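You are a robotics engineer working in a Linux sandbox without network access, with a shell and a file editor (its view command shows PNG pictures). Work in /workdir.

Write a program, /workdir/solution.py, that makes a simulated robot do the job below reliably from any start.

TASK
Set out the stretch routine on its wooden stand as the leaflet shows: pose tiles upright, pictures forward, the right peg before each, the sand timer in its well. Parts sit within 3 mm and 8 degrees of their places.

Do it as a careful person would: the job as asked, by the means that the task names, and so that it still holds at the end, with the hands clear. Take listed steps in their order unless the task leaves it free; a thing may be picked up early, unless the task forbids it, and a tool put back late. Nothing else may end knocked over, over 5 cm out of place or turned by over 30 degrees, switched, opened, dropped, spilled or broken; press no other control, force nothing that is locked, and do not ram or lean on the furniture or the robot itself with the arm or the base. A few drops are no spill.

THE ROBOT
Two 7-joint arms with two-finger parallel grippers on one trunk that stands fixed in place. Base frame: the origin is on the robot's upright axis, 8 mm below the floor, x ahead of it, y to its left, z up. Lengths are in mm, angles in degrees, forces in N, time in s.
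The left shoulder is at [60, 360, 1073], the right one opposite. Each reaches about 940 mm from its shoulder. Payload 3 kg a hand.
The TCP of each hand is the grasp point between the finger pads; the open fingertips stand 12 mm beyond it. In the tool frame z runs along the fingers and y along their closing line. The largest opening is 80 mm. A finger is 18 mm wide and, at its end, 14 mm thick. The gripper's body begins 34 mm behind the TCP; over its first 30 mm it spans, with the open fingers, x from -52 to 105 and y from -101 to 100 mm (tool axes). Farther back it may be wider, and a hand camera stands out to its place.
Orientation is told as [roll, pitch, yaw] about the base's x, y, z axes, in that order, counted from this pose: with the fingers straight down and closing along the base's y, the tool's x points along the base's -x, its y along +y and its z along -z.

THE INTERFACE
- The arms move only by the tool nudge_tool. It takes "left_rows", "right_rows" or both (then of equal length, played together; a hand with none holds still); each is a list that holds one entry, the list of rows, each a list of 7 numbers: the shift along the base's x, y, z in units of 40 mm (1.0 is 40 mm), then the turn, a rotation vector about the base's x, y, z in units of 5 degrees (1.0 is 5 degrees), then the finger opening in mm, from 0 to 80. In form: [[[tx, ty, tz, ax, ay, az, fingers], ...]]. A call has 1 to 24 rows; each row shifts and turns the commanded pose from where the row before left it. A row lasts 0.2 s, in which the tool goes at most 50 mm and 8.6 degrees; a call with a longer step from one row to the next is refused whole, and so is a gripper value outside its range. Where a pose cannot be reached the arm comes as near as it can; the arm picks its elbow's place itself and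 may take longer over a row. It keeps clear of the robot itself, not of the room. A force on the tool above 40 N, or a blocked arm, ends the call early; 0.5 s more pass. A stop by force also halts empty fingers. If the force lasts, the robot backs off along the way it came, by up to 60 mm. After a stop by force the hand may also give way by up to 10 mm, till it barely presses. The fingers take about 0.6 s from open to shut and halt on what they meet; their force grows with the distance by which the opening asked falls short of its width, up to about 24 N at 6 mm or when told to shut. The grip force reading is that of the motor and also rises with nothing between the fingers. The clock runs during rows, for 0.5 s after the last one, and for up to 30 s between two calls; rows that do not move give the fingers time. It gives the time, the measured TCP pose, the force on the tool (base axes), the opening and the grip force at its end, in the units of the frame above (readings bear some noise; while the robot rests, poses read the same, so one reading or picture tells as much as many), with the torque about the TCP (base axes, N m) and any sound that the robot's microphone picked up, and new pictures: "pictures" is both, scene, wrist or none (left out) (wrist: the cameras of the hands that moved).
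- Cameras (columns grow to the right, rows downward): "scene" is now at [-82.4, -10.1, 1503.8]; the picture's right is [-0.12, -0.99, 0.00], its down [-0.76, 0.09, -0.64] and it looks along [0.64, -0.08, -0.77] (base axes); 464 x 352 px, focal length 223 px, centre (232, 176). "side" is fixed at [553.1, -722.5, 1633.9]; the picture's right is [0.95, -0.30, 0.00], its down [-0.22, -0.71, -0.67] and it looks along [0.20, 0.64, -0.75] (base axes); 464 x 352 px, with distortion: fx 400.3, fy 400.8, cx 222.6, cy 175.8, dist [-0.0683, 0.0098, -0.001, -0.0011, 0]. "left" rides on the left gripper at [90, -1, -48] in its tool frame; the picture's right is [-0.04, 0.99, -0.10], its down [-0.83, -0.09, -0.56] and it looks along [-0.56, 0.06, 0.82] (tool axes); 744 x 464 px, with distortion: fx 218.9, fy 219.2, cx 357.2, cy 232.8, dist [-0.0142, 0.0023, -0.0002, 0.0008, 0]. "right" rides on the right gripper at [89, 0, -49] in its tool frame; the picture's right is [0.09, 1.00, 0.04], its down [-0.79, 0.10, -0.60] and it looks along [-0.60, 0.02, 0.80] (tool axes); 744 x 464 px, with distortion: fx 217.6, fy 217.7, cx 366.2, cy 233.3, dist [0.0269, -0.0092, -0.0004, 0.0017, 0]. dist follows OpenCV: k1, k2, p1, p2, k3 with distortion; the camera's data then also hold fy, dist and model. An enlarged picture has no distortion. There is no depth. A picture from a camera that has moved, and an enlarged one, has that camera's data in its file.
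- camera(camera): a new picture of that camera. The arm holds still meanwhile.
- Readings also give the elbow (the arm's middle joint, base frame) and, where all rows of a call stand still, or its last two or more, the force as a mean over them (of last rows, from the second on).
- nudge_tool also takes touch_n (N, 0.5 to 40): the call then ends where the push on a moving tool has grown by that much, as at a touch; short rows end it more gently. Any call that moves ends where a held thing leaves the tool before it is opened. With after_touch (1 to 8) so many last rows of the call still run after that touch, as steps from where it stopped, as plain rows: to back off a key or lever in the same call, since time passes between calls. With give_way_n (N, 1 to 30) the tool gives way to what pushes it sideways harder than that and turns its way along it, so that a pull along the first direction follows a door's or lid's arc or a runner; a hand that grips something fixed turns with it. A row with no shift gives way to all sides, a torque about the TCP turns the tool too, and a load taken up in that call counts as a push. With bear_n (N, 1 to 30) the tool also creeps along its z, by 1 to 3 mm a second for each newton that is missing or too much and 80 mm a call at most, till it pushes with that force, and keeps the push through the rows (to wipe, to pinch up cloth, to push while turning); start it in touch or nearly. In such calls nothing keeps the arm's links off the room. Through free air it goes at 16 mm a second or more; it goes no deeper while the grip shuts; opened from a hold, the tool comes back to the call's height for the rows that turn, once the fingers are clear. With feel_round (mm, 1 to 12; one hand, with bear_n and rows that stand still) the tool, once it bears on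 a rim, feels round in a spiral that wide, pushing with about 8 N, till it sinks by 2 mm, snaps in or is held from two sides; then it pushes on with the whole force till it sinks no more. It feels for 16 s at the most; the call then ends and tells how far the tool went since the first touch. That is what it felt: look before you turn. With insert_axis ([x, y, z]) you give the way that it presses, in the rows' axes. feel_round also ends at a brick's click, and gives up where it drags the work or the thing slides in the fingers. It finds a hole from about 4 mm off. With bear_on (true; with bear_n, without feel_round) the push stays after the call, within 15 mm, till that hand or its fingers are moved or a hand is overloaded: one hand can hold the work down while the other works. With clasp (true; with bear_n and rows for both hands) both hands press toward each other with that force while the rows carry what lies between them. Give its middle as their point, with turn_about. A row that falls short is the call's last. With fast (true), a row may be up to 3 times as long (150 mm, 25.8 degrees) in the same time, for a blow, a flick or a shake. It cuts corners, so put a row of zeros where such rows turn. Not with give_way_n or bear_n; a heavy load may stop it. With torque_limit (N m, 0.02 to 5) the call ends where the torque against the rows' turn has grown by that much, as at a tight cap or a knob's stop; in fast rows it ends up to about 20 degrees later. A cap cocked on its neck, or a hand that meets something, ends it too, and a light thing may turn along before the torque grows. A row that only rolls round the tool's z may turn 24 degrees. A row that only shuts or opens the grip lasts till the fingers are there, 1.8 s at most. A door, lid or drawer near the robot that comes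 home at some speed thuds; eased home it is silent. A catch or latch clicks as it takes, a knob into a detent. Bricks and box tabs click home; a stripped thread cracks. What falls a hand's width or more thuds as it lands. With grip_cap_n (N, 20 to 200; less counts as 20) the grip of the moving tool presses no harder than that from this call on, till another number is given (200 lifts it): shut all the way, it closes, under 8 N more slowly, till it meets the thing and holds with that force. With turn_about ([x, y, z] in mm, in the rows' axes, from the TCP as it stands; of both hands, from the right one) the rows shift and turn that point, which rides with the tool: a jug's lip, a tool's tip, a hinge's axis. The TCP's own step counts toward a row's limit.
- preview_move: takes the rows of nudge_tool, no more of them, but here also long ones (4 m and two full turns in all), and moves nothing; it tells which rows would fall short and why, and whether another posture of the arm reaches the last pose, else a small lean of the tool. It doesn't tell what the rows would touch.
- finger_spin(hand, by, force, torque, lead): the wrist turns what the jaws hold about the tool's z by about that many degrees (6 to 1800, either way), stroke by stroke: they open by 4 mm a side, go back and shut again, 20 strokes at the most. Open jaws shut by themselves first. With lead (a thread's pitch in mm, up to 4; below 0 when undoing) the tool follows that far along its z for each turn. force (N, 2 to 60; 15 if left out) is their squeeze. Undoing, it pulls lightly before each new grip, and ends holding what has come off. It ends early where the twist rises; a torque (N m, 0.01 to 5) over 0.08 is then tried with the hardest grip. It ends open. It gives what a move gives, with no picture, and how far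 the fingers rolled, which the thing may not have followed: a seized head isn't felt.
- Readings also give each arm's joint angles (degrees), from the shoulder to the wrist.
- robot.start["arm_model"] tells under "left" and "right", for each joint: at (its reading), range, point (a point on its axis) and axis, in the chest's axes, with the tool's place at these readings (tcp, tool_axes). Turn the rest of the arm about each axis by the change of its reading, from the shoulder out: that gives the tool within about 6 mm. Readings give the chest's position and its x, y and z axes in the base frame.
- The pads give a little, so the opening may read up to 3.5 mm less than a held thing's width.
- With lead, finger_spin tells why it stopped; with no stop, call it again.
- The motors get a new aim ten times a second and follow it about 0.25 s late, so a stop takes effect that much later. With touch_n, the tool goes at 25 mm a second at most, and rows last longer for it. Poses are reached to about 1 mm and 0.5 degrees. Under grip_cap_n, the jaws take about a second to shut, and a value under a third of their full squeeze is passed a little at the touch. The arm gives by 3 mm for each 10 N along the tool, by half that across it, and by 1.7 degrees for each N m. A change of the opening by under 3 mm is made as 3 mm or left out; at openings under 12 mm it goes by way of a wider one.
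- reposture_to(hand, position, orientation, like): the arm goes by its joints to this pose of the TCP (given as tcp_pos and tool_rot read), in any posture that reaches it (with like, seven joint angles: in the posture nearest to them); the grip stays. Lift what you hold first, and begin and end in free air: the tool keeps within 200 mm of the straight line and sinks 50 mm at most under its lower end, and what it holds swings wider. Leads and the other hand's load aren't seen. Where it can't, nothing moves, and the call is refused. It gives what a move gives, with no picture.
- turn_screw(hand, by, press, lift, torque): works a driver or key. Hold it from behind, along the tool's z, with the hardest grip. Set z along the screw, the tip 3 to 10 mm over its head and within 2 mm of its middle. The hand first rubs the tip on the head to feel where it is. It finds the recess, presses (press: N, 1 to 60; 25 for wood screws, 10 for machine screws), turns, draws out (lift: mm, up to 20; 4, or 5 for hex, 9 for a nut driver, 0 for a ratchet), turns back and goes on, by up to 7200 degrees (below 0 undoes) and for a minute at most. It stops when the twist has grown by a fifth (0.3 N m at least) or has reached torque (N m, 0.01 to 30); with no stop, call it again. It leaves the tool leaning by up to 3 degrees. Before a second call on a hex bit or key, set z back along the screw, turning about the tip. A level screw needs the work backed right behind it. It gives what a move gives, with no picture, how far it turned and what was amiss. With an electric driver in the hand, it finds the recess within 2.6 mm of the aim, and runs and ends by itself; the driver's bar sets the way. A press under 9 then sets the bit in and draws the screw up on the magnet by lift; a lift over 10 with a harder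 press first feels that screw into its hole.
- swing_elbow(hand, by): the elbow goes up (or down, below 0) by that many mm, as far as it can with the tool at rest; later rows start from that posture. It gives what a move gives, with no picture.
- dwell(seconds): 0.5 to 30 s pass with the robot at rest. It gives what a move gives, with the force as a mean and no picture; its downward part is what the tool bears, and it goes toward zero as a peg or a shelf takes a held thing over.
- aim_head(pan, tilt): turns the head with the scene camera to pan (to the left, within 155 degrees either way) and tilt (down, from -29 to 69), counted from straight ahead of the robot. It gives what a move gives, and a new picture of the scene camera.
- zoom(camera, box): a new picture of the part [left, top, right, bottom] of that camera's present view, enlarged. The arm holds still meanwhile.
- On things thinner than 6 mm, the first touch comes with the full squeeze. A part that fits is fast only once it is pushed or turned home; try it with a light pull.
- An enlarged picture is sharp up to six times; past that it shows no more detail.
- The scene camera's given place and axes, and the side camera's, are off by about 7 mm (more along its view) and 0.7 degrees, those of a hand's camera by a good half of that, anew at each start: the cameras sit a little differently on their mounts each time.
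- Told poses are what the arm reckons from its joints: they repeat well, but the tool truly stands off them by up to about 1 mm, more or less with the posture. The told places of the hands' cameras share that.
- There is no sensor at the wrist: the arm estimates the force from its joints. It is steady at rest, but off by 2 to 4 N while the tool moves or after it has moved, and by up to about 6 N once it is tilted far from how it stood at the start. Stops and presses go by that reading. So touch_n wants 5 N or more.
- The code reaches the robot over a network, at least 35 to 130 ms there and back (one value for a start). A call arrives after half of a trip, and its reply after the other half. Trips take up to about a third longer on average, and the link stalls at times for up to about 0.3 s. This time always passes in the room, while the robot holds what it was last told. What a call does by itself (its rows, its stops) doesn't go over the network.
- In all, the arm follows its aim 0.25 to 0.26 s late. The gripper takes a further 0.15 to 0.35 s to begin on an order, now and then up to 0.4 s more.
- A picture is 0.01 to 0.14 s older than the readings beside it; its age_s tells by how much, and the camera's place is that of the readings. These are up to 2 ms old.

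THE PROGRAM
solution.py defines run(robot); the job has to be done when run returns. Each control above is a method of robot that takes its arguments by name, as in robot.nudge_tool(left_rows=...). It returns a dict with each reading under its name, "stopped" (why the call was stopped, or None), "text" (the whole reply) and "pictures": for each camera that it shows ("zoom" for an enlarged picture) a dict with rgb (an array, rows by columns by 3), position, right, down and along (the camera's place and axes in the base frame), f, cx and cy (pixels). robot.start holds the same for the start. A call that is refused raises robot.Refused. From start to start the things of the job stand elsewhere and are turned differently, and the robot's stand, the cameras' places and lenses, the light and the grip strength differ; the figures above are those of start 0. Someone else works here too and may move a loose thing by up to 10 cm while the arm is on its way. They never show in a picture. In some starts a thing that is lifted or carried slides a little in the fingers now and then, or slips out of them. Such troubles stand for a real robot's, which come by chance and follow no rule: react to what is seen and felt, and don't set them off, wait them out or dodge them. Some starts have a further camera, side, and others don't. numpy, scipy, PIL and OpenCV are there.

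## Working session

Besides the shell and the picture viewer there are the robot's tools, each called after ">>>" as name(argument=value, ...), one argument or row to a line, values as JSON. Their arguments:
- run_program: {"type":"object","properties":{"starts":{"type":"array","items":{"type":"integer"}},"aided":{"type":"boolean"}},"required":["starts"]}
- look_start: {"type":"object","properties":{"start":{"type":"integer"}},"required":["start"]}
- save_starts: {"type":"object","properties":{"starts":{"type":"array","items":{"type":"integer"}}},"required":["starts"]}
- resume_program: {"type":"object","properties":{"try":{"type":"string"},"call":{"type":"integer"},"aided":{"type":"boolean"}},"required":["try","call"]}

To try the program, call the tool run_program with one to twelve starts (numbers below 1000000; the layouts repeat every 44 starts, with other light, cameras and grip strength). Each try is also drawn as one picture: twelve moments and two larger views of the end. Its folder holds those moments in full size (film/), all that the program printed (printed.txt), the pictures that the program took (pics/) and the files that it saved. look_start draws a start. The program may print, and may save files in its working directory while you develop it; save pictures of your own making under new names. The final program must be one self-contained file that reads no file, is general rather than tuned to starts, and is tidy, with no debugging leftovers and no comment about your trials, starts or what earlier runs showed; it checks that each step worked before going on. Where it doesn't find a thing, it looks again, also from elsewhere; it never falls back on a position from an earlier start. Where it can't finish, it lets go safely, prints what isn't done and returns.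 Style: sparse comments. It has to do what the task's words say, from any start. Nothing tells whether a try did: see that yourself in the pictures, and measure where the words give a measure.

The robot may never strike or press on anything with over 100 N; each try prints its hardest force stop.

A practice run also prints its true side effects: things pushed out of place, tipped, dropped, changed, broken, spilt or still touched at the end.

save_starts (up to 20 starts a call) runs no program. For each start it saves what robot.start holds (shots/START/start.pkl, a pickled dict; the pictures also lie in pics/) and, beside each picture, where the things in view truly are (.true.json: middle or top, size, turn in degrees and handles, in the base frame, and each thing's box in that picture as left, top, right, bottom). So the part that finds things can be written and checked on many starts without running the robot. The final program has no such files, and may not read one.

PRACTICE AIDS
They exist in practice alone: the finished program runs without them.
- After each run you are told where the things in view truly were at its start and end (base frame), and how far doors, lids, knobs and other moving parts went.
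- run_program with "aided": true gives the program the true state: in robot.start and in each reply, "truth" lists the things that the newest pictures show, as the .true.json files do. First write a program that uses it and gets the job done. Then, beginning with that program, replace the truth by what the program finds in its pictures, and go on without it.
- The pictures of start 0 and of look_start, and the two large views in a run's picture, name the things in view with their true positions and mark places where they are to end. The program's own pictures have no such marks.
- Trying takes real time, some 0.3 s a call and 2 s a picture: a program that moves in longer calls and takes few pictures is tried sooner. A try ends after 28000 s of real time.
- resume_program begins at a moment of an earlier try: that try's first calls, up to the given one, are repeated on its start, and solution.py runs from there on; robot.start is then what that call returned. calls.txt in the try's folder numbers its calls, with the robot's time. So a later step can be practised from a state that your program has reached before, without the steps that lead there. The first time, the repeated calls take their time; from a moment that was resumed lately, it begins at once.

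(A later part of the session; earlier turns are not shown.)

```bash
cd /workdir && cat src/h_job.py src/dev_tail.py
```

```text
# ---------------------------------------------------------------- the job

# Where the left hand takes pictures from (the right one mirrored): x, y, z, lean and twist.
CALIBRATION_POSTS = [(50, 0, 140, 15, 0), (0, 70, 140, 25, -90), (-20, 0, 140, 10, -180),
                     (30, 0, 135, 50, -180)]
SURVEY_POSTS = [(110, 140, 150, 30, -180), (-40, 60, 150, 30, -180), (-140, 190, 150, 30, -180)]
SEATED = (2.5, 6)
PECKS = [(0, 0), (1.6, 0), (-1.6, 0), (0, 1.6), (0, -1.6), (3.2, 0), (-3.2, 0)]


class Job:
    def __init__(self, robot):
        self.robot = robot
        self.arms = [Arm(robot, name) for name in ('left', 'right')]
        self.head = Camera(robot, 'scene')
        self.scene = self.planner = None
        self.goals, self.mishaps, self.doubted, self.put_aside = {}, [], [], []
        self.setbacks = Counter()

    # Moving about

    def way(self, arm, *ends):
        """Stops that lead to above each of the ends, every leg just over what lies under it."""
        obstacles = self.scene.furniture() + self.scene.others() if self.scene else []
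        bodies = [(hand_boxes(max(arm.opening, arm.width)), 10)]
        if arm.part:
            bodies.append((placed(arm.part.kind.boxes, arm.held), 10 if arm.part.kind is PEG else 16))
        stops = []
        for leg in zip((arm.aim, *ends), ends):
            for height in min(tool[2, 3] for tool in leg) + np.arange(0, 240, 8):
                first, last = (arm.within_reach(shifted(tool, max(height - tool[2, 3], 0) * UP), 3)
                               for tool in leg)
                tools = np.array([first] + arm.between(first, last, 15))
                if not any(len(gaps(shifted(tools, -sag * UP), boxes, obstacles, 8)[0])
                           for boxes, sag in bodies[::-1]):
                    break
            stops += [first, last]
        return stops

    def travel(self, arm, end):
        arm.go(*self.way(arm, end), end)

    def low_way(self, arm, end):
        """A way for a load: low over the open ground before the stand, and turning it there."""
        mat, tools = self.scene.mat.pose, np.array([arm.aim, end])
        if norm((end - arm.aim)[:2, 3]) < 80 and norm(turn_of(inverse(end) @ arm.aim)) < 20:
            return self.way(arm, end)
        hearts = apply(inverse(mat) @ tools @ arm.held, [arm.part.kind.heart])[:, 0]
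        return self.way(arm, *shifted(tools, (hearts.clip(*OPEN_GROUND) - hearts) @ mat[:3, :3].T), end)

    def park(self, but=None):
        for arm in self.arms:
            if arm is not but and not arm.rests():
                try:
                    self.travel(arm, arm.rest)
                except Trouble:
                    arm.go(arm.within_reach(shifted(arm.pose, (arm.rest - arm.pose)[2, 3] * UP), 40))
                arm.unwind()

    def look_from(self, arm, frame, post):
        x, y, z, lean, twist = post
        tool = frame @ pose((x, y * arm.side, z), (0, -lean, 0)) @ level(0, 0, 0, twist * arm.side)
        self.park(but=arm)
        with suppress(Trouble):
            self.travel(arm, arm.within_reach(tool @ TOOL_DOWN, 25))
        return arm.look()

    # Looking things over

    def find_stand_by_head(self):
        for pan, tilt in ((0, 40), (0, 50), (18, 40), (-18, 40)):
            wide = View(self.robot.aim_head(pan=pan, tilt=tilt)['pictures']['scene'], self.head)
            middle = np.array([750, 10 * pan, 810])
            view = self.head.zoom(wide, middle + grid((-150, 300), (-400, 400), [20]))
            stand = find_stand(view, (*middle, 0), (180, 220, 25, 12))
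            if stand is not None:
                return stand
        raise Trouble('the stand is not to be seen')

    def head_views(self, frame):
        self.park()
        wide = self.head.look()
        return [self.head.zoom(wide, apply(frame, grid((-160, 150), (-10 * side, 340 * side), (0, 70))))
                for side in (1, -1)]

    def calibrate_cameras(self):
        self.park()
        stand = self.find_stand_by_head()
        views = self.head_views(stand)
        sightings = [(view, find_digits(view, stand, [])) for view in views]
        for arm, post in itertools.product(self.arms, CALIBRATION_POSTS):
            views.append(self.look_from(arm, stand, post))
            seen = find_stand(views[-1], (*stand[:3, 3], yaw_of(stand)), (45, 36, 25, 3))
            if seen is not None:
                sightings.append((views[-1], find_digits(views[-1], seen, [])))
        cameras = [self.head] + [arm.camera for arm in self.arms]
        stand = calibrate(sightings, [camera.mount for camera in cameras], stand)
        bare = apply(stand, grid((-60, -50, -40), np.arange(-130, 150, 10), [0]))
        for camera in cameras:
            camera.grey = np.median(np.concatenate(
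                [sample(view.rgb, view.project(bare[view.sees(bare, placed(STAND.boxes, stand))]))
                 for view in views if view.camera is camera]), axis=0)
        note('calibrated', stand, {c.name: (c.mount, c.grey) for c in cameras}, [len(d) for _, d in sightings])
        self.scene = Scene(stand)
        self.planner = Planner(self.scene, self.arms, self.mishaps)

    def leaflet_views(self):
        mat = self.scene.mat.pose
        self.park()
        for spread in (270, 420):
            yield self.head.zoom(self.head.look(), apply(mat, grid((250, 450), (-spread, spread), (0, 280))))
        for arm in self.arms:
            yield self.look_from(arm, mat, (0, 0, 170, 25, 0))

    def read_routine(self):
        for view in self.leaflet_views():
            routine = read_leaflet(view, apply(self.scene.mat.pose, (350, 0, 130)))
            if routine:
                tiles = [Part(TILE, colour, figure=figure) for colour, figure, _ in routine]
                pegs, timer = [Part(PEG, colour) for _, _, colour in routine], [Part(TIMER, 'white')]
                self.scene.parts = tiles + timer + pegs
                self.goals = {seat: part.colour for parts in (tiles, pegs, timer)
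                              for seat, part in zip(self.scene.sockets[parts[0].kind], parts)}
                return
        raise Trouble('the leaflet cannot be read')

    def survey(self, retry):
        """Takes pictures from all round, from other places in a retry, and finds everything anew."""
        scene = self.scene
        posts = SURVEY_POSTS + retry * RANDOM.uniform(-15, 15, (3, 5)) * (1, 1, 0, 0, 0)
        views = [self.look_from(arm, scene.mat.pose, post)
                 for arm in sorted(self.arms, key=Arm.rests) for post in posts]
        views += self.head_views(scene.mat.pose)
        guesses = scene.mat.pose @ pose(grid((0, -35, 35, -70, 70), (0, -35, 35), [0]))
        scene.move(scene.stand, follow_stand(views, [scene.stand.pose, *guesses], scene.others()))
        scene.find(views, least=0.48 - 0.02 * retry)
        for fixture in scene.racks + [scene.strip]:
            fixture.pose = refine(fixture, fixture.pose, views, scene.solids(fixture), ON_A_TOP)
        note('survey', [(str(p), p.pose) for p in scene.parts + scene.fixtures])

    def check_place(self, part, view):
        """Makes sure that a part is still where it was, as far as the view shows that place."""
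        shifts, blockers = grid(*[np.arange(-12, 13, 1.5)] * 2, [0]), self.scene.solids(part)
        poses, near = pose(shifts) @ part.pose, norm(shifts) < 3.1
        hits, counts = np.add(evidence(part, poses, [view], blockers),
                              edge_evidence(part, poses, view, blockers))
        scores = hits / (counts + 10)
        note('there', str(part), counts[near].min(), scores[near].max(), scores.max(), view.mm_per_pixel(part.pose[:3, 3]))
        if counts[near].min() > 40 and scores[near].max() < max(0.3, scores.max() - 0.12):
            # A doubt is raised once for each place; if the survey finds the part there, that holds.
            if not any(norm(part.pose[:3, 3] - place) < 3 for place in self.doubted):
                self.doubted.append(part.pose[:3, 3])
                raise Trouble(f'the {part} does not seem to be where it was')

    # Taking and putting

    def reach_for(self, move, opening):
        """Brings the hand to just above the part and looks at it; gives the corrected tool pose."""
        arm, part, scene, rise = move.arm, move.part, self.scene, approach(move.part, move.tool)
        grip = inverse(part.pose) @ move.tool
        self.park(but=arm)
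        arm.opening = opening
        self.travel(arm, shifted(move.tool, rise))
        view = arm.look()
        for other in scene.parts:
            if other is part or (other.boxes and not scene.socket_of(other)
                                 and norm(other.pose[:3, 3] - arm.pose[:3, 3]) < 200):
                self.check_place(other, view)
        turnable = part.kind is TILE or abs(part.pose[2, 2]) < 0.9
        part.pose = refine(part, part.pose, [view], scene.solids(part),
                           (2, 2, 0.2, 0.2, 0.2, 3 if turnable else 0.01))
        note('seen', str(part), part.pose)
        arm.go(shifted(part.pose @ grip, rise - 8 * unit(rise)))
        return part.pose @ grip

    def drag(self, move):
        arm = move.arm
        note('drag', str(move.part), move.cost, arm.name, move.tool, move.drag)
        self.setbacks[move.part] += 1
        self.mishaps.append((arm, move.tool, 1))
        short = arm.feel(shifted(self.reach_for(move, 0), -6 * UP), 6)
        note('pressed', short, arm.force)
        if 1 < short < 10:
            arm.play([shifted(arm.pose, -2 * UP)] * 2)
            short = arm.feel(shifted(arm.aim, move.drag), 14)
            note('dragged', short, arm.force)
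        arm.go(shifted(arm.aim, 25 * UP), step=10)

    def grasp(self, move):
        arm, part, rise = move.arm, move.part, approach(move.part, move.tool)
        opening = self.planner.opening(move)
        tool = self.reach_for(move, opening)
        short = arm.feel(tool, 8)
        if short > 3:
            arm.go(shifted(arm.aim, rise))
            raise Trouble(f'the hand met something on its way to the {part}')
        arm.set_fingers(move.width - SQUEEZE)
        note('gripped', str(part), short, arm.width, arm.force)
        if not -4 < arm.width - move.width < 2:
            arm.set_fingers(opening)
            arm.go(shifted(arm.aim, rise), step=8)
            raise Trouble(f'the fingers did not get hold of the {part}')
        off = inverse(arm.pose) @ tool
        arm.held = pose(off[:3, 3] * (1, 0, 1), turn_of(off) * (0, 1, 0)) @ move.held
        arm.part, arm.taken, part.pose = part, arm.pose, None

    def take(self, move):
        """Lifts the part, unless the arm cannot reach both ends of the move or the hold is poor."""
        arm, (_, seat, spin) = move.arm, self.planner.put(move, move.held, move.onward)
        stops = [shifted(move.tool, approach(move.part, move.tool)), move.tool,
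                 seat.pose @ spin @ inverse(move.held)]
        note('move', str(move.part), move.cost, arm.name, move.width, move.tool, str(seat.fixture), seat.pose)
        self.park(but=arm)
        if not arm.reaches(*stops):
            self.mishaps.append((arm, stops[2 if arm.reaches(*stops[:2]) else 1], np.inf))
            note('unreachable')
            return False
        self.grasp(move)
        origin = arm.pose @ arm.held
        shifts = grid(*[np.arange(-1.5, 1.6, 0.5)] * 3)
        guesses = pose(shifts) @ arm.held
        scores = closeness(arm.part, arm.pose @ guesses, self.close_up(arm, arm.look()),
                           self.scene.solids())
        arm.apparent = guesses[np.argmax(scores - 0.01 * norm(shifts) ** 2)]
        note('reference', str(arm.part), arm.pose @ arm.held, arm.pose @ arm.apparent)
        # What sticks in a fixture is drawn out along itself.
        buried = touching(placed(move.part.kind.boxes, origin), self.scene.furniture(), within=-5)
        way = origin[:3, 2] * np.sign(origin[2, 2] + 0.3) if buried else UP
        stuck = arm.feel(shifted(arm.aim, 22 * way), 9) > 3
        if not stuck and self.holds_well(arm, move):
            return True
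        note('regrip', stuck)
        self.mishaps.append((arm, move.tool, 0.3))
        arm.feel(shifted(arm.taken, -2 * UP), 7)
        self.let_go(arm, origin)
        if stuck or not self.scene.socket_of(move.part):
            raise Trouble(f'the {move.part} could not be lifted safely')
        return False

    def holds_well(self, arm, move):
        self.check_hold(arm, arm.look())
        pads, before = (apply(inverse(held), 3 * UP) for held in (arm.held, move.held))
        return norm(pads - before) < 5 or (abs(pads - arm.part.kind.heart) < arm.part.kind.half).all()

    @staticmethod
    def close_up(arm, view):
        if arm.part.kind is not PEG:
            return view
        return arm.camera.zoom(view, apply(arm.pose @ arm.held, grid((-20, 20), (-20, 20), (-14, 40))))

    def check_hold(self, arm, view):
        """Notes how the part has slid between the fingers; downward is the likeliest way."""
        view, blockers = self.close_up(arm, view), self.scene.solids()
        slides = grid(np.arange(-22, 23), [0], np.arange(-22, 23))
        downs = unit(np.linspace(-arm.taken[2, :3], -arm.pose[2, :3], 9) * (1, 0, 1))
        along = slides @ downs.T
        askew = np.sqrt((norm(slides) ** 2 - abs(along).max(1) ** 2).clip(0))
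        doubt = 0.035 + 0.08 * (along.max(1) < 0) + 0.06 * (askew - 0.8).clip(0, 2)
        scores = closeness(arm.part, arm.pose @ pose(slides) @ arm.apparent, view, blockers)
        least = 4.5 if arm.part.kind is TILE else 2.1
        slide = slides[np.argmax(scores - doubt * (norm(slides) > least))]
        if norm(slide) > least:
            arm.held, arm.apparent = shifted(arm.held, slide), shifted(arm.apparent, slide)
        note('hold', str(arm.part), arm.pose @ arm.held, slide, scores[norm(slides) < 2.1].max(), scores.max())

    def check_seat(self, seat, view, load):
        """Measures where the seat's fixture stands, by the same picture as the part in the hand."""
        scene, fixture = self.scene, seat.fixture
        blockers = scene.solids(fixture) + load
        if fixture is scene.stand:
            digits = find_digits(view, fixture.pose, blockers)
            note('digits', list(digits))
            if len(digits) >= 2:
                scene.move(fixture, fit_stand(view, digits, fixture.pose, (2, 2, 0.7, 0.5)))
            elif not digits and len(find_digits(view, fixture.pose, blockers, 36)) >= 2:
                raise Trouble('the stand does not seem to be where it was')
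        elif seat.depth:
            scene.move(fixture, refine(fixture, fixture.pose, [view], blockers, ON_A_TOP))
        note('seat', str(fixture), fixture.pose)

    def line_up(self, arm, seat, spin):
        """Brings the part to just above its seat; gives the tool's pose that seats it."""
        tool = seat.pose @ spin @ inverse(arm.held)
        arm.go(*self.low_way(arm, shifted(tool, (seat.depth + 20) * UP)))
        for _ in range(4):
            view = arm.look()
            self.check_hold(arm, view)
            self.check_seat(seat, view, placed(arm.part.kind.boxes, arm.pose @ arm.held))
            tool = seat.pose @ spin @ inverse(arm.held)
            above = shifted(tool, (seat.depth + 6) * UP)
            off = arm.pose[:3, 3] - above[:3, 3]
            arm.go(shifted(above, np.clip(off[2], 0, 18) * UP), step=15)
            if norm(off) < 3:
                break
            if off[2] > 3 and arm.feel(above, 8) > 3:
                raise Trouble(f'the {arm.part} met something above its seat')
        return tool

    def lower(self, arm, seat, tool):
        """Lowers the part into its seat; where it meets the rim, it tries again a little aside."""
        sideways = across(tool[:3, 1], UP)
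        for onward, aside in PECKS if seat.depth else PECKS[:1]:
            target = shifted(tool, onward * np.cross(sideways, UP) + aside * sideways - 2 * UP)
            if onward or aside:
                lifted = shifted(arm.pose, 3 * UP)
                arm.go(lifted, shifted(target, (lifted[2, 3] - target[2, 3]) * UP))
            short = arm.feel(target, 12 if seat.depth else 7) - 2
            note('lower', onward, aside, short, arm.force)
            if 2.5 < short < seat.depth - 0.5:
                arm.wiggle()
                short = arm.feel(target, 15) - 2
                note('lower', onward, aside, short, arm.force)
            if short < -1.2:
                short += arm.feel(shifted(target, -18 * UP), 7) - 18
                note('lower', onward, aside, short, arm.force)
            if short < max(seat.depth - 6, 3):
                return
        raise Trouble(f'the {arm.part} does not go into its seat')

    def put(self, move):
        """Seats the part; where that fails it goes elsewhere, and all is looked over anew."""
        arm, onward, trouble, failed = move.arm, move.onward, None, []
        for _ in range(3):
            cost, seat, spin = self.planner.put(move, arm.held, onward)
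            try:
                if np.isfinite(cost):
                    self.lower(arm, seat, self.line_up(arm, seat, spin))
                    note('put', str(move.part), True, arm.force)
                    self.let_go(arm, seat.pose @ spin)
            except Trouble as failure:
                note('put', str(move.part), False, arm.force)
                trouble = failure
                if arm.part:
                    failed.append(seat.fixture)
                    self.mishaps.append((arm, seat.pose @ spin @ inverse(arm.held), 2))
                    arm.go(shifted(arm.aim, 22 * UP), step=7)
            if not arm.part:
                break
            seats = self.scene.stopovers(move.part)
            costs = self.planner.onward(move.part, move.goals, seats)[1]
            onward = {seat: costs.get(seat, 20) + 10 * (seat.fixture in failed) for seat in seats}
        if trouble or arm.part:
            raise trouble or Trouble(f'there is no seat for the {move.part}')

    def set_down(self, arm):
        """Puts what the hand holds down as it is, on a free spot near the middle of the mat."""
        scene, part = self.scene, arm.part
        corners, spots = apply(arm.pose @ arm.held, part.kind.corners), scene.spots()[::23]
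        tools = pose(spots - (*corners.mean(0)[:2], corners[:, 2].min())) @ arm.pose
        for height in range(0, 60, 10):
            tools = shifted(tools, min(height, 10) * UP)
            costs = self.planner.hand_costs(part, tools, np.full(len(tools), arm.width))
            costs = costs[self.arms.index(arm)] + norm(spots - apply(scene.mat.pose, (-50, 0, 0))) / 100
            costs[gaps(shifted(tools, 12 * UP) @ arm.held, part.kind.boxes, scene.solids(), 8)[0]] += 10
            if np.isfinite(costs.min()):
                self.travel(arm, shifted(tools[costs.argmin()], 20 * UP))
                arm.feel(shifted(tools[costs.argmin()], -(height + 10) * UP), 7)
                return self.let_go(arm, arm.pose @ arm.held)
        raise Trouble(f'there is no room for the {part}')

    @staticmethod
    def let_go(arm, at):
        arm.part.pose, arm.part = at, None
        arm.set_fingers(arm.opening + SQUEEZE + FINGER_PLAY)
        arm.go(shifted(arm.aim, 30 * UP), step=10)

    def slide_stand(self, handle, by):
        """Slides the stand along its x; the tile in the given slot serves as a handle."""
        stand, tile = self.scene.stand, self.holder(handle)
        shift, slack = by * stand.pose[:3, 0], 5 * np.sign(by) * stand.pose[:3, 0]
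        ends = shifted(tile.pose @ GRIPS[TILE].poses, shift + slack)
        move = self.planner.best_grip(tile, np.array([arm.strain(ends) for arm in self.arms]))
        if np.isinf(move.cost):
            raise Trouble('the stand cannot be taken hold of')
        self.mishaps.append((move.arm, move.tool, 0.2))
        self.grasp(move)
        arm, start = move.arm, move.arm.aim
        short = arm.feel(shifted(start, shift + slack), 25)
        shift *= np.clip(1 - (short - 2) / abs(by), 0, 1)
        note('slid', by, short, arm.force)
        arm.go(shifted(start, shift), step=4)
        self.scene.move(stand, shifted(stand.pose, shift))
        self.let_go(arm, handle.pose)

    # The whole

    def holder(self, goal):
        """The part that sits rightly in a goal, if any."""
        for part in self.scene.parts:
            if (part.kind is goal.kind and part.colour == self.goals[goal] and part.pose is not None
                    and (goal.misfit(part.pose) < SEATED).all()):
                return part
        return None

    def open_goals(self, but=()):
        """The goals that are still to be filled, each with the parts that could fill it."""
        holders = {goal: self.holder(goal) for goal in self.goals}
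        loose = [part for part in self.scene.parts
                 if part.pose is not None and part not in (*holders.values(), *but)]
        return [(goal, [part for part in loose if part.kind is goal.kind and part.colour == colour])
                for goal, colour in self.goals.items() if not holders[goal]]

    def make_room(self, space, but=None):
        """A move that takes one of the parts in the space out of it, if there is one."""
        for part in self.scene.parts:
            if part is not but and self.put_aside.count(part) < 3 and touching(part.boxes, space, 2):
                if move := self.planner.aside(part, space):
                    self.put_aside.append(part)
                    return move
        return None

    def next_move(self, first=None):
        """A grip, else a move that makes room for one, else the same for a drag."""
        given_up = [part for part, count in self.setbacks.items() if count >= 10]
        pairs = sorted(self.open_goals(self.put_aside + given_up), key=lambda pair: pair[0] is not first)
        stubborn = [(goal, [part for part in parts if self.setbacks[part] in (4, 7)])
                    for goal, parts in pairs]
        for kind, chosen in (DragPlanner, stubborn), (Planner, pairs), (DragPlanner, pairs):
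            if move := kind(self.scene, self.arms, self.mishaps).choose(chosen):
                return move
            lenient = kind(self.scene, self.arms, self.mishaps, toll=3)
            if blocked := lenient.choose(chosen):
                space = lenient.space(blocked)
                if not touching(self.scene.others(blocked.part), space, within=-0.5):
                    return blocked
                if move := self.make_room(space, but=blocked.part):
                    return move
        return self.planner.choose(self.open_goals(given_up))

    def shortfall(self):
        """How much nearer the stand has to be for the arms to reach its back row well."""
        bare = Planner(Scene(self.scene.mat.pose), self.arms, [])
        for pull in (0, 20, 28, 36):
            bare.scene.stand.pose = self.scene.mat.pose @ pose((-pull, 0, 0))
            slots = [seat.pose for seat in bare.scene.sockets[TILE][:4]]
            costs = bare.grip_costs(self.scene.parts[0], slots, GRIPS[TILE])[0] + GRIPS[TILE].costs
            if costs.min((0, 2, 3)).max() < 0.7:
                break
        return pull

    def step(self):
        """Does the next thing that there is to do; tells whether there was any."""
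        scene, handle = self.scene, self.scene.sockets[TILE][6]
        pull = self.shortfall()
        busy = any(parts for _, parts in self.open_goals())
        off = (inverse(scene.stand.pose) @ scene.mat.pose)[0, 3] - pull * busy
        if not pull or abs(off) < 6:
            move = self.next_move()
        elif not self.holder(handle):
            move = self.next_move(first=handle)
        elif not (move := self.make_room([box((-12 + min(off, 0), -12), (-185, 185), (0, 24),
                                              scene.stand.pose)])):
            self.slide_stand(handle, off)
            self.survey(0)
            return True
        try:
            if move and move.drag is not None:
                self.drag(move)
                self.survey(0)
            elif move and self.take(move):
                self.put(move)
        except Trouble:
            self.setbacks[move.part] += 1
            self.mishaps.append((move.arm, move.tool, 0.5))
            raise
        return bool(move)

    def clear_hands(self):
        for arm in self.arms:
            if arm.part:
                self.set_down(arm)

    def set_out(self):
        self.calibrate_cameras()
        self.read_routine()
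        steps = idle = 0
        for _ in range(40):
            try:
                self.clear_hands()
                self.survey(retry=idle)
                idle += 1
                if self.scene.missing() and idle < 2:
                    continue
                while steps < 90 and self.step():
                    steps, idle = steps + 1, 0
            except (Trouble, self.robot.Refused) as trouble:
                print(trouble)
                note('trouble', str(trouble))
                idle = 0
            if idle >= (4 if self.open_goals() else 1):
                return


def run(robot):
    job = Job(robot)
    for stage in (job.set_out, job.clear_hands, job.park):
        try:
            stage()
        except (Trouble, robot.Refused) as trouble:
            print(trouble)
    if not job.goals:
        print('not done: nothing has been set out')
    for goal, colour in job.goals.items():
        if not job.holder(goal):
            print(f'not done: the {colour} {goal.kind.name} is not in its place')


NOTES = []
def note(*a):
    import copy
    NOTES.append((len(LOG) - 1,) + copy.deepcopy(a))
_run = run
def run(robot):
    import pickle, time, traceback
    log = []
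    def slim(r):
        d = {k: v for k, v in r.items() if k not in ('pictures',)}
        d['pictures'] = {c: {k: v for k, v in p.items() if k != 'rgb'} for c, p in (r.get('pictures') or {}).items()}
        return d
    class Rec:
        Refused = robot.Refused
        start = robot.start
        def __getattr__(self, name):
            def call(**kw):
                t = time.time()
                if len(log) > 1500: raise RuntimeError('too many calls')
                try:
                    r = getattr(robot, name)(**kw)
                except robot.Refused as e:
                    log.append((name, kw, {'refused': str(e)}, 0)); print('REFUSED', name, e); raise
                log.append((name, kw, slim(r), time.time() - t))
                return r
            return call
    log.append(('start', {}, slim(robot.start), 0))
    globals()['LOG'] = log
    t0 = time.time()
    try:
        _run(Rec())
    except Exception:
        print('CRASH', traceback.format_exc())
    finally:
        pickle.dump(log, open('log.pkl', 'wb'))
        if 'NOTES' in globals(): pickle.dump(NOTES, open('notes.pkl', 'wb'))
        print('real', round(time.time() - t0), 'in calls', round(sum(l[3] for l in log)), 'cpu', round(time.process_time()))
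```

```bash
cd /workdir && cat src/c_view.py src/d_see.py
```

```text
# ---------------------------------------------------------------- pictures

class View:
    """A picture, freed of distortion."""

    def __init__(self, picture, camera):
        axes = np.array([picture['right'], picture['down'], picture['along']]).T
        self.told = pose(picture['position'], turn_of(axes))
        self.camera = camera
        self.focal = np.array([picture['f'], picture.get('fy', picture['f'])], np.float32)
        self.centre = np.array([picture['cx'], picture['cy']], np.float32) - 0.5
        self.rgb = np.asarray(picture['rgb'], np.float32)
        self.size = np.array(self.rgb.shape[1::-1])
        self.border = np.array([2, 2])
        if picture.get('dist') is not None:
            lens = np.eye(3)
            lens[[0, 1], [0, 1]], lens[:2, 2] = self.focal, self.centre
            maps = cv2.initUndistortRectifyMap(lens, np.array(picture['dist'], float), None, lens,
                                               tuple(self.size.tolist()), cv2.CV_32FC1)
            self.rgb = cv2.remap(self.rgb, *maps, cv2.INTER_CUBIC,
                                 borderMode=cv2.BORDER_REPLICATE).clip(0, 255)
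            source = np.stack(maps, -1)
            blank = np.argwhere(((source < 0) | (source > self.size - 1)).any(-1))[:, ::-1] / self.size
            self.border = 2 + self.size * np.minimum(blank, 1 - blank).min(1).max(initial=0)
        self.hand = []

    @property
    def pose(self):
        return self.told @ self.camera.mount

    def project(self, points):
        local = apply(inverse(self.pose).astype(points.dtype), points)
        return local[..., :2] / np.maximum(local[..., 2:], 1) * self.focal + self.centre

    def shows(self, pixels):
        return ((pixels > self.border) & (pixels < self.size - 1 - self.border)).all(-1)

    def mm_per_pixel(self, point):
        return (point - self.pose[:3, 3]) @ self.pose[:3, 2] / self.focal[0]

    def colours(self, pixels):
        return sample(self.rgb, pixels) / self.camera.grey

    def sees(self, points, blockers):
        """Which of the points lie in the picture with neither the hand nor a blocker before them."""
        eye = self.pose[:3, 3].astype(np.float32)
        rays = (points - eye).astype(np.float32)
        ranges = norm(rays)
        rays /= ranges[:, None]
        seen = self.shows(self.project(points))
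        for middle, half in self.hand + blockers:
            toward = (middle[:3, 3] - eye).astype(np.float32)
            grazing = toward @ toward - half @ half
            near = np.nonzero(seen & (rays @ toward > (grazing ** 0.5 if grazing > 0 else -1e9)))[0]
            if len(near):
                slowness = 1 / (middle[:3, :3].T @ rays[near].T + 1e-9)
                at = (toward @ middle[:3, :3])[:, None] * slowness
                spread = half[:, None] * abs(slowness)
                enter, leave = (at - spread).max(0), (at + spread).min(0)
                seen[near] = (enter > leave) | (leave < 0) | (enter > ranges[near] - 2)
        return seen


class Camera:
    """A camera with the correction of its told pose and the colour that the grey mat has in it."""

    def __init__(self, robot, name):
        self.robot, self.name = robot, name
        self.mount = np.eye(4)
        self.grey = np.ones(3, np.float32)

    def look(self):
        return View(self.robot.camera(camera=self.name)['pictures'][self.name], self)

    def zoom(self, view, points):
        """An enlarged picture of the points; view is what the camera shows at present."""
        pixels = view.project(points).clip(0, view.size)
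        half = max(np.ptp(pixels, axis=0) / view.size).clip(1 / 6, 1) * view.size / 2
        middle = ((pixels.min(0) + pixels.max(0)) / 2).clip(half, view.size - half)
        frame = np.r_[middle - half, middle + half].round().astype(int).tolist()
        enlarged = View(self.robot.zoom(camera=self.name, box=frame)['pictures']['zoom'], self)
        enlarged.hand = view.hand
        return enlarged


def sample(image, pixels):
    """Interpolated values of an image at any array of pixels."""
    flat = pixels.reshape(-1, 2).astype(np.float32)
    padded = np.pad(flat, ((0, 1024 - len(flat) % 1024), (0, 0))).reshape(-1, 1024, 2)
    values = cv2.remap(image, padded, None, cv2.INTER_LINEAR, borderMode=cv2.BORDER_REPLICATE)
    values = values.reshape((-1,) + image.shape[2:])[:len(flat)]
    return values.reshape(pixels.shape[:-1] + image.shape[2:])


def closed(image, size):
    return cv2.morphologyEx(image, cv2.MORPH_CLOSE, np.ones((int(size) | 1,) * 2, np.uint8))


def find_stand(view, middle, spread):
    """The stand's pose from its eight dark slots, searched round (x, y, z, yaw), or None."""
    warm = view.rgb[..., 0] - 0.4 * view.rgb[..., 2]
    warm = cv2.GaussianBlur(np.log(warm.clip(0) + 12), (0, 0), 0.7)
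    inner = np.array([(0, -18, 0), (0, -6, 0), (0, 6, 0), (0, 18, 0)])
    outer = np.array([(0, -36, 0), (-11, -6, 0), (11, 6, 0), (0, 34, 0)])
    points = (SLOTS[:, None] + np.stack([inner, outer])[:, None]).reshape(-1, 3)

    def rate(guesses):
        pixels = view.project(apply(level(*guesses.T).astype(np.float32), points))
        values = sample(warm, pixels).reshape(len(guesses), 2, 8, 4)
        contrast = (values[:, 1] - values[:, 0]).clip(-0.3, 0.6) / 0.6
        return (contrast.mean(2) + contrast.min(2)).mean(1) / 2

    step = np.array([6, 12, 25, 3.0])
    counts = np.ceil(np.array(spread) / step)
    guesses = grid(*[np.arange(-n, n + 1) for n in counts]) * step + middle
    for scale in (0.5, 0.25, 0.12, 0):
        scores = np.concatenate([rate(guesses[i:i + 8000]) for i in range(0, len(guesses), 8000)])
        best = guesses[np.argsort(-scores)[:60]]
        guesses = best.repeat(50, 0) + RANDOM.normal(size=(3000, 4)) * step * scale
        guesses = guesses.clip(np.subtract(middle, spread), np.add(middle, spread))
    return level(*np.median(best, axis=0)) if scores.max() > 0.45 else None


def find_digits(view, stand, blockers, within=8):
    """The pixels of the middles of the digits printed on the stand, by the digits' index."""
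    found, step = {}, 0.25
    side = np.arange(-within - 12, within + 12, step)
    patch = grid(side, side, [0]).reshape(len(side), len(side), 3)
    plane = patch + UP
    surroundings = apply(stand, (DIGITS[:, None] + grid((-7, 0, 7), (-5, 0, 5), [0])).reshape(-1, 3))
    for index in np.nonzero(view.sees(surroundings, blockers).reshape(8, -1).all(1))[0]:
        digit = DIGITS[index]
        pixels = view.project(apply(stand, patch + digit))
        grey = sample(view.rgb, pixels)[..., :2].mean(-1)
        dark = grey < 0.72 * closed(cv2.GaussianBlur(grey, (0, 0), 2), 7 / step)
        count, labels, stats, middles = cv2.connectedComponentsWithStats(dark.astype(np.uint8))
        for label in range(1, count):
            width, height = stats[label, 2:4] * step
            if not (7.5 < width < 12.5 and 12 < height < 16.5
                    and norm(middles[label] * step + side[0]) < within):
                continue
            away = cv2.distanceTransform((labels != label).astype(np.uint8), cv2.DIST_L2, 3) * step
            ink, ring = away < 1.5, (away >= 1.5) & (away < 3)
            wood = plane @ np.linalg.lstsq(plane[ring], grey[ring], rcond=None)[0]
            shade = 1 - grey / np.maximum(wood, 1)
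            if abs(shade[ring]).max() < 0.25 and view.shows(pixels[ring]).all():
                middle = np.average(patch[ink], 0, (shade[ink] - 0.05).clip(0))
                found[index] = view.project(apply(stand, middle + digit))
    return found


def digit_errors(view, digits, stand):
    points = apply(stand, DIGITS[list(digits)])
    errors = view.project(points) - np.array(list(digits.values()))
    return errors * view.mm_per_pixel(points)[:, None]


def fit_stand(view, digits, stand, trust):
    """The stand's pose by one view's digits; trust is how far (x, y, z, yaw) may be off."""
    def errors(change):
        return np.r_[digit_errors(view, digits, stand @ level(*change)).ravel() / 0.15,
                     change / trust]
    return stand @ level(*least_squares(errors, np.zeros(4), loss='soft_l1', f_scale=2).x)


def calibrate(sightings, mounts, stand):
    """Corrects the cameras' mounts, in place, so that all views agree; gives the stand's pose."""
    sightings = [(view, digits) for view, digits in sightings if len(digits) >= 2]

    def errors(values):
        changes = values[4:].reshape(-1, 6)
        for mount, change in zip(mounts, changes):
            mount[:] = pose(change[:3], change[3:])
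        out = [values[:4] / 100, (changes / (4, 4, 4, 0.4, 0.4, 0.4)).ravel()]
        for view, digits in sightings:
            off = digit_errors(view, digits, stand @ level(*values[:4]))
            # The arm's own error shifts all digits of a view alike, so their mean counts less.
            out += [(off - off.mean(0)).ravel() / 0.15, off.mean(0) / 0.3]
        return np.concatenate(out)
    values = least_squares(errors, np.zeros(4 + 6 * len(mounts)), loss='soft_l1', f_scale=2).x
    errors(values)
    return stand @ level(*values[:4])


def follow_stand(views, guesses, blockers):
    """The stand's pose, from the guess that leads to the most digits in their places."""
    results = []
    for stand in guesses:
        for within in (25, 8):
            sightings = [(view, find_digits(view, stand, blockers, within)) for view in views]
            stand = calibrate(sightings, [], stand)
        fitting = [index for view, digits in sightings if digits
                   for index, off in zip(digits, digit_errors(view, digits, stand)) if norm(off) < 2]
        results.append((len(fitting), stand))
        note('stand', len(fitting), len(set(fitting)), stand)
        if len(set(fitting)) > 6:
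            break
    return max(results, key=lambda result: result[0])[1]



# ---------------------------------------------------------------- seeing the parts

ON_A_TOP, ANYHOW = (3, 3, 0.01, 0.01, 0.01, 5), (3, 3, 2, 8, 8, 8)


def likeness(samples, colour):
    """How well each sample fits a named colour, from 0 to 1."""
    low, high = np.array(COLOURS[colour], np.float32).T
    hsv = cv2.cvtColor(np.pad(samples.reshape(1, -1, 3), ((0, 0), (1, 0), (0, 0))),
                       cv2.COLOR_RGB2HSV)[0, 1:]
    hsv[:, 0] = (hsv[:, 0] - low[0] + 180) % 360 + low[0] - 180 if low[0] > -180 else 0
    off = (hsv - hsv.clip(low, high)) / np.float32((6, 0.08, 0.17))
    return np.exp(-norm(off) ** 2 / 2).reshape(samples.shape[:-1])


class Outline:
    """The points that a view shows of a part's outline and of its top's rim, for many poses."""

    def __init__(self, part, poses, view, blockers, crease=0.55):
        kind, poses = part.kind, poses.astype(np.float32)
        points, first, second, middles = kind.edges
        eyes = np.einsum('nji,nj->ni', poses[:, :3, :3],
                         view.pose[:3, 3].astype(np.float32) - poses[:, :3, 3])
        # A face ranks 0 if it is turned away, and else the higher the more it looks up.
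        # A tile's face mirrors its surroundings at a grazing angle, so that counts as turned away.
        grazing = norm(eyes - kind.heart)[:, None] * (0.17 if kind is TILE else 0)
        ranks = np.array([(eyes @ normals.T > np.sum(normals * points, -1) + grazing)
                          * (2 + poses[:, 2, :3] @ normals.T) for normals in (first, second)])
        index, edge = np.nonzero(abs(ranks[0] - ranks[1]) > crease)
        sight = eyes[index] - points[edge]
        # The upper solid hides those points of the lower one whose line of sight meets its base.
        rise = (kind.heart[2] - kind.half[2] - points[edge, 2]) / np.maximum(sight[:, 2], 1e-3)
        covered = norm(points[edge, :2] + sight[:, :2] * rise[:, None]) < kind.half[0] + 0.3
        at = np.einsum('nij,nj->ni', poses[index, :3, :3], points[edge]) + poses[index, :3, 3]
        seen = view.sees(at, blockers) & ~(covered & kind.lower[edge])
        self.index, self.points, edge = index[seen], at[seen], edge[seen]
        ranks, turns = ranks[:, self.index, edge], poses[self.index, :3, :3]
        shown, other = np.where((ranks[0] > ranks[1])[:, None], (first[edge], second[edge]),
                                (second[edge], first[edge]))
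        outward = unit(np.cross(np.cross(shown, other), sight[seen]))
        self.outward = np.einsum('nij,nj->ni', turns, outward)
        self.pixels = view.project(self.points)
        self.per_mm = view.project(self.points + self.outward) - self.pixels
        inward = np.einsum('nij,nj->ni', turns, (middles - points)[edge])
        self.inner = view.project(self.points + 0.5 * inward)
        self.colour, self.steel = part.colour, kind.lower[edge] & (kind is PEG)
        upward = (ranks.max(0) - 2).clip(0)
        self.weight = (0.4 + 0.8 * upward) * np.where(kind.lower[edge], 0.5, 1)
        self.light = 1 - (1 - upward[:, None]) * SIDE_SHADE

    def likeness(self, samples):
        samples = samples / self.light.reshape((-1,) + (1,) * (samples.ndim - 2) + (3,))
        fit = likeness(samples, self.colour)
        fit[self.steel] = likeness(samples[self.steel], 'steel')
        return fit


def evidence(part, poses, views, blockers, slack=1.5):
    """For each pose, how much of the outline shows as an edge of the part's colour, of how much."""
    hits, counts = np.zeros((2, len(poses)))
    for view in views:
        outline = Outline(part, poses, view, blockers)
        step = outline.per_mm * np.maximum(slack, 1.5 / norm(outline.per_mm))[:, None]
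        inside, outside = view.colours(outline.pixels - step), view.colours(outline.pixels + step)
        ratio = np.log((inside + 0.1) / (outside + 0.1))
        contrast = norm(ratio - 0.7 * ratio.mean(1, keepdims=True)) ** 2
        fit = outline.likeness(inside) * (0.5 + 0.5 * outline.likeness(view.colours(outline.inner)))
        fit *= contrast / (contrast + 0.005)
        hits += np.bincount(outline.index, outline.weight * fit, len(poses))
        counts += np.bincount(outline.index, outline.weight, len(poses))
    return hits, counts


def rating(part, poses, views, blockers, slack=1.5):
    hits, counts = evidence(part, poses, views, blockers, slack)
    return hits / (counts + 10)


def edge_evidence(part, poses, view, blockers):
    """Like evidence, but for edges of any colour, as the hand's shadow changes the colours."""
    outline = Outline(part, poses, view, blockers, crease=0.2)
    blur = max(0.3 / view.mm_per_pixel(apply(poses[0], part.kind.heart)), 0.8)
    smooth = np.log(cv2.GaussianBlur(view.rgb, (0, 0), blur) + 10)
    step = blur * unit(outline.per_mm)

    def change(at, by):
        return norm(sample(smooth, outline.pixels + at + by) - sample(smooth, outline.pixels + at - by)) ** 2
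    beside = np.minimum(change(3 * step, step), change(-3 * step, step))
    fit = change(0, step)
    fit /= fit + 6 * change(0, step[:, ::-1] * (1, -1)) + 2 * beside + 0.003
    return np.bincount(outline.index, fit, len(poses)), np.bincount(outline.index, minlength=len(poses))


def refine(part, start, views, blockers, trust, axes=np.eye(4), reach=3):
    """Fits the outline to the pictures' edges. Trust is how far the part may have shifted along
    and turned about each of the axes."""
    pivot = pose(apply(start, part.kind.heart), turn_of(axes))
    change, current = np.zeros(6), start
    for span in np.geomspace(reach, 0.7, 6):
        normal, pull = np.diag(1 / np.square(trust)), -change / np.square(trust)
        for view in views:
            outline = Outline(part, current[None], view, blockers)
            pixel = 1 / norm(outline.per_mm)[:, None]
            shares = np.linspace(-1, 1, 31)
            offsets = shares * np.maximum(1.5 * span, 2.5 * pixel)
            width = np.maximum(0.8 * pixel, span / 8)
            deep, inside, outside, far = (
                view.colours(outline.pixels[:, None]
                             + outline.per_mm[:, None] * (offsets + by * width)[..., None])
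                for by in (-2.5, -1, 1, 2.5))
            edge = norm(inside - outside) / (0.2 + norm(inside).mean(1, keepdims=True))
            sides = (0.1 + outline.likeness(deep)) * (1 - 0.6 * outline.likeness(far))
            best = np.argmax(edge * sides * (1 - 0.8 * shares ** 2), 1)[:, None]
            peak = (edge + 1e-4) ** 2 * np.exp(
                -((offsets - np.take_along_axis(offsets, best, 1)) / (2.5 * width)) ** 2)
            off = np.sum(peak * offsets, 1) / np.sum(peak, 1)
            strength = np.take_along_axis(edge * sides, best, 1)[:, 0] ** 2
            noise = 0.3 + 0.5 * pixel[:, 0] + span / 4
            weight = strength / (strength + 0.03 ** 2) / (noise ** 2 + 3 * off ** 2)
            outward = outline.outward @ pivot[:3, :3]
            lever = apply(inverse(pivot), outline.points)
            slopes = np.c_[outward, np.radians(np.cross(lever, outward))]
            normal += slopes.T * weight @ slopes
            pull += slopes.T @ (weight * off)
        change += np.linalg.solve(normal, pull)
        current = pivot @ pose(change[:3], change[3:]) @ inverse(pivot) @ start
    return current


def certainty(part, poses, views, blockers):
    """How surely the part is at each of the poses, by both its colour and its edges."""
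    hits, counts = np.sum([edge_evidence(part, poses, view, blockers) for view in views], axis=0)
    return np.sqrt(rating(part, poses, views, blockers) * hits / (counts + 10))


def closeness(part, poses, view, blockers):
    """How well a picture from close by fits each of the poses; its edges count most."""
    hits, counts = edge_evidence(part, poses, view, blockers)
    return hits / (counts + 5) + 0.3 * rating(part, poses, [view], blockers, slack=1)


def leaders(points, scores, crowd, count):
    """The indices of the best points, with no more than a crowd of them close together."""
    chosen = []
    for index in np.argsort(-scores):
        if np.sum(norm(points[chosen] - points[index]) < 15) < crowd:
            chosen.append(index)
        if len(chosen) == count:
            break
    return np.array(chosen)


def search(part, spots, rest, tumbled, views, blockers):
    """The likeliest pose of a part that rests in a given way on one of the spots."""
    heart = apply(rest, part.kind.heart)
    hearts = spots + UP * (heart[2] + tumbled * RANDOM.uniform(0, 25, (len(spots), 1)))
    fits, counts = np.zeros((2, len(spots)))
    for view in views:
        seen = view.sees(hearts, blockers)
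        reach = part.kind.half[1] * 0.7 / view.mm_per_pixel(hearts[seen])[:, None, None]
        pixels = view.project(hearts[seen])[:, None] + reach * grid((-0.5, 0.5), (-0.5, 0.5))
        fits[seen] += likeness(view.colours(pixels), part.colour).mean(1)
        counts += seen
    chance = (fits / (counts + 0.5)) ** 6 + 1e-12
    hearts = hearts[RANDOM.choice(len(hearts), 5000, p=chance / chance.sum())]
    turns = pose(turn=tumbled * RANDOM.normal(0, 25, (len(hearts), 3)))
    turns = level(0, 0, 0, RANDOM.uniform(0, 360, len(hearts))) @ turns
    for spread in (3, 2, 1.2, 0.7, 0.4, 0):
        poses = pose(hearts) @ turns @ shifted(rest, -heart)
        scores = (rating(part, poses, views, blockers, slack=spread) if spread > 1.5
                  else certainty(part, poses, views, blockers))
        best = leaders(hearts, scores, 8, 40)
        parents = best.repeat(20)
        noise = spread * RANDOM.normal(size=(2, len(parents), 3))
        hearts = hearts[parents] + noise[0] * (1, 1, tumbled)
        turns = pose(turn=noise[1] * (tumbled, tumbled, 1) * 4) @ turns[parents]
    return poses[best[0]]
```

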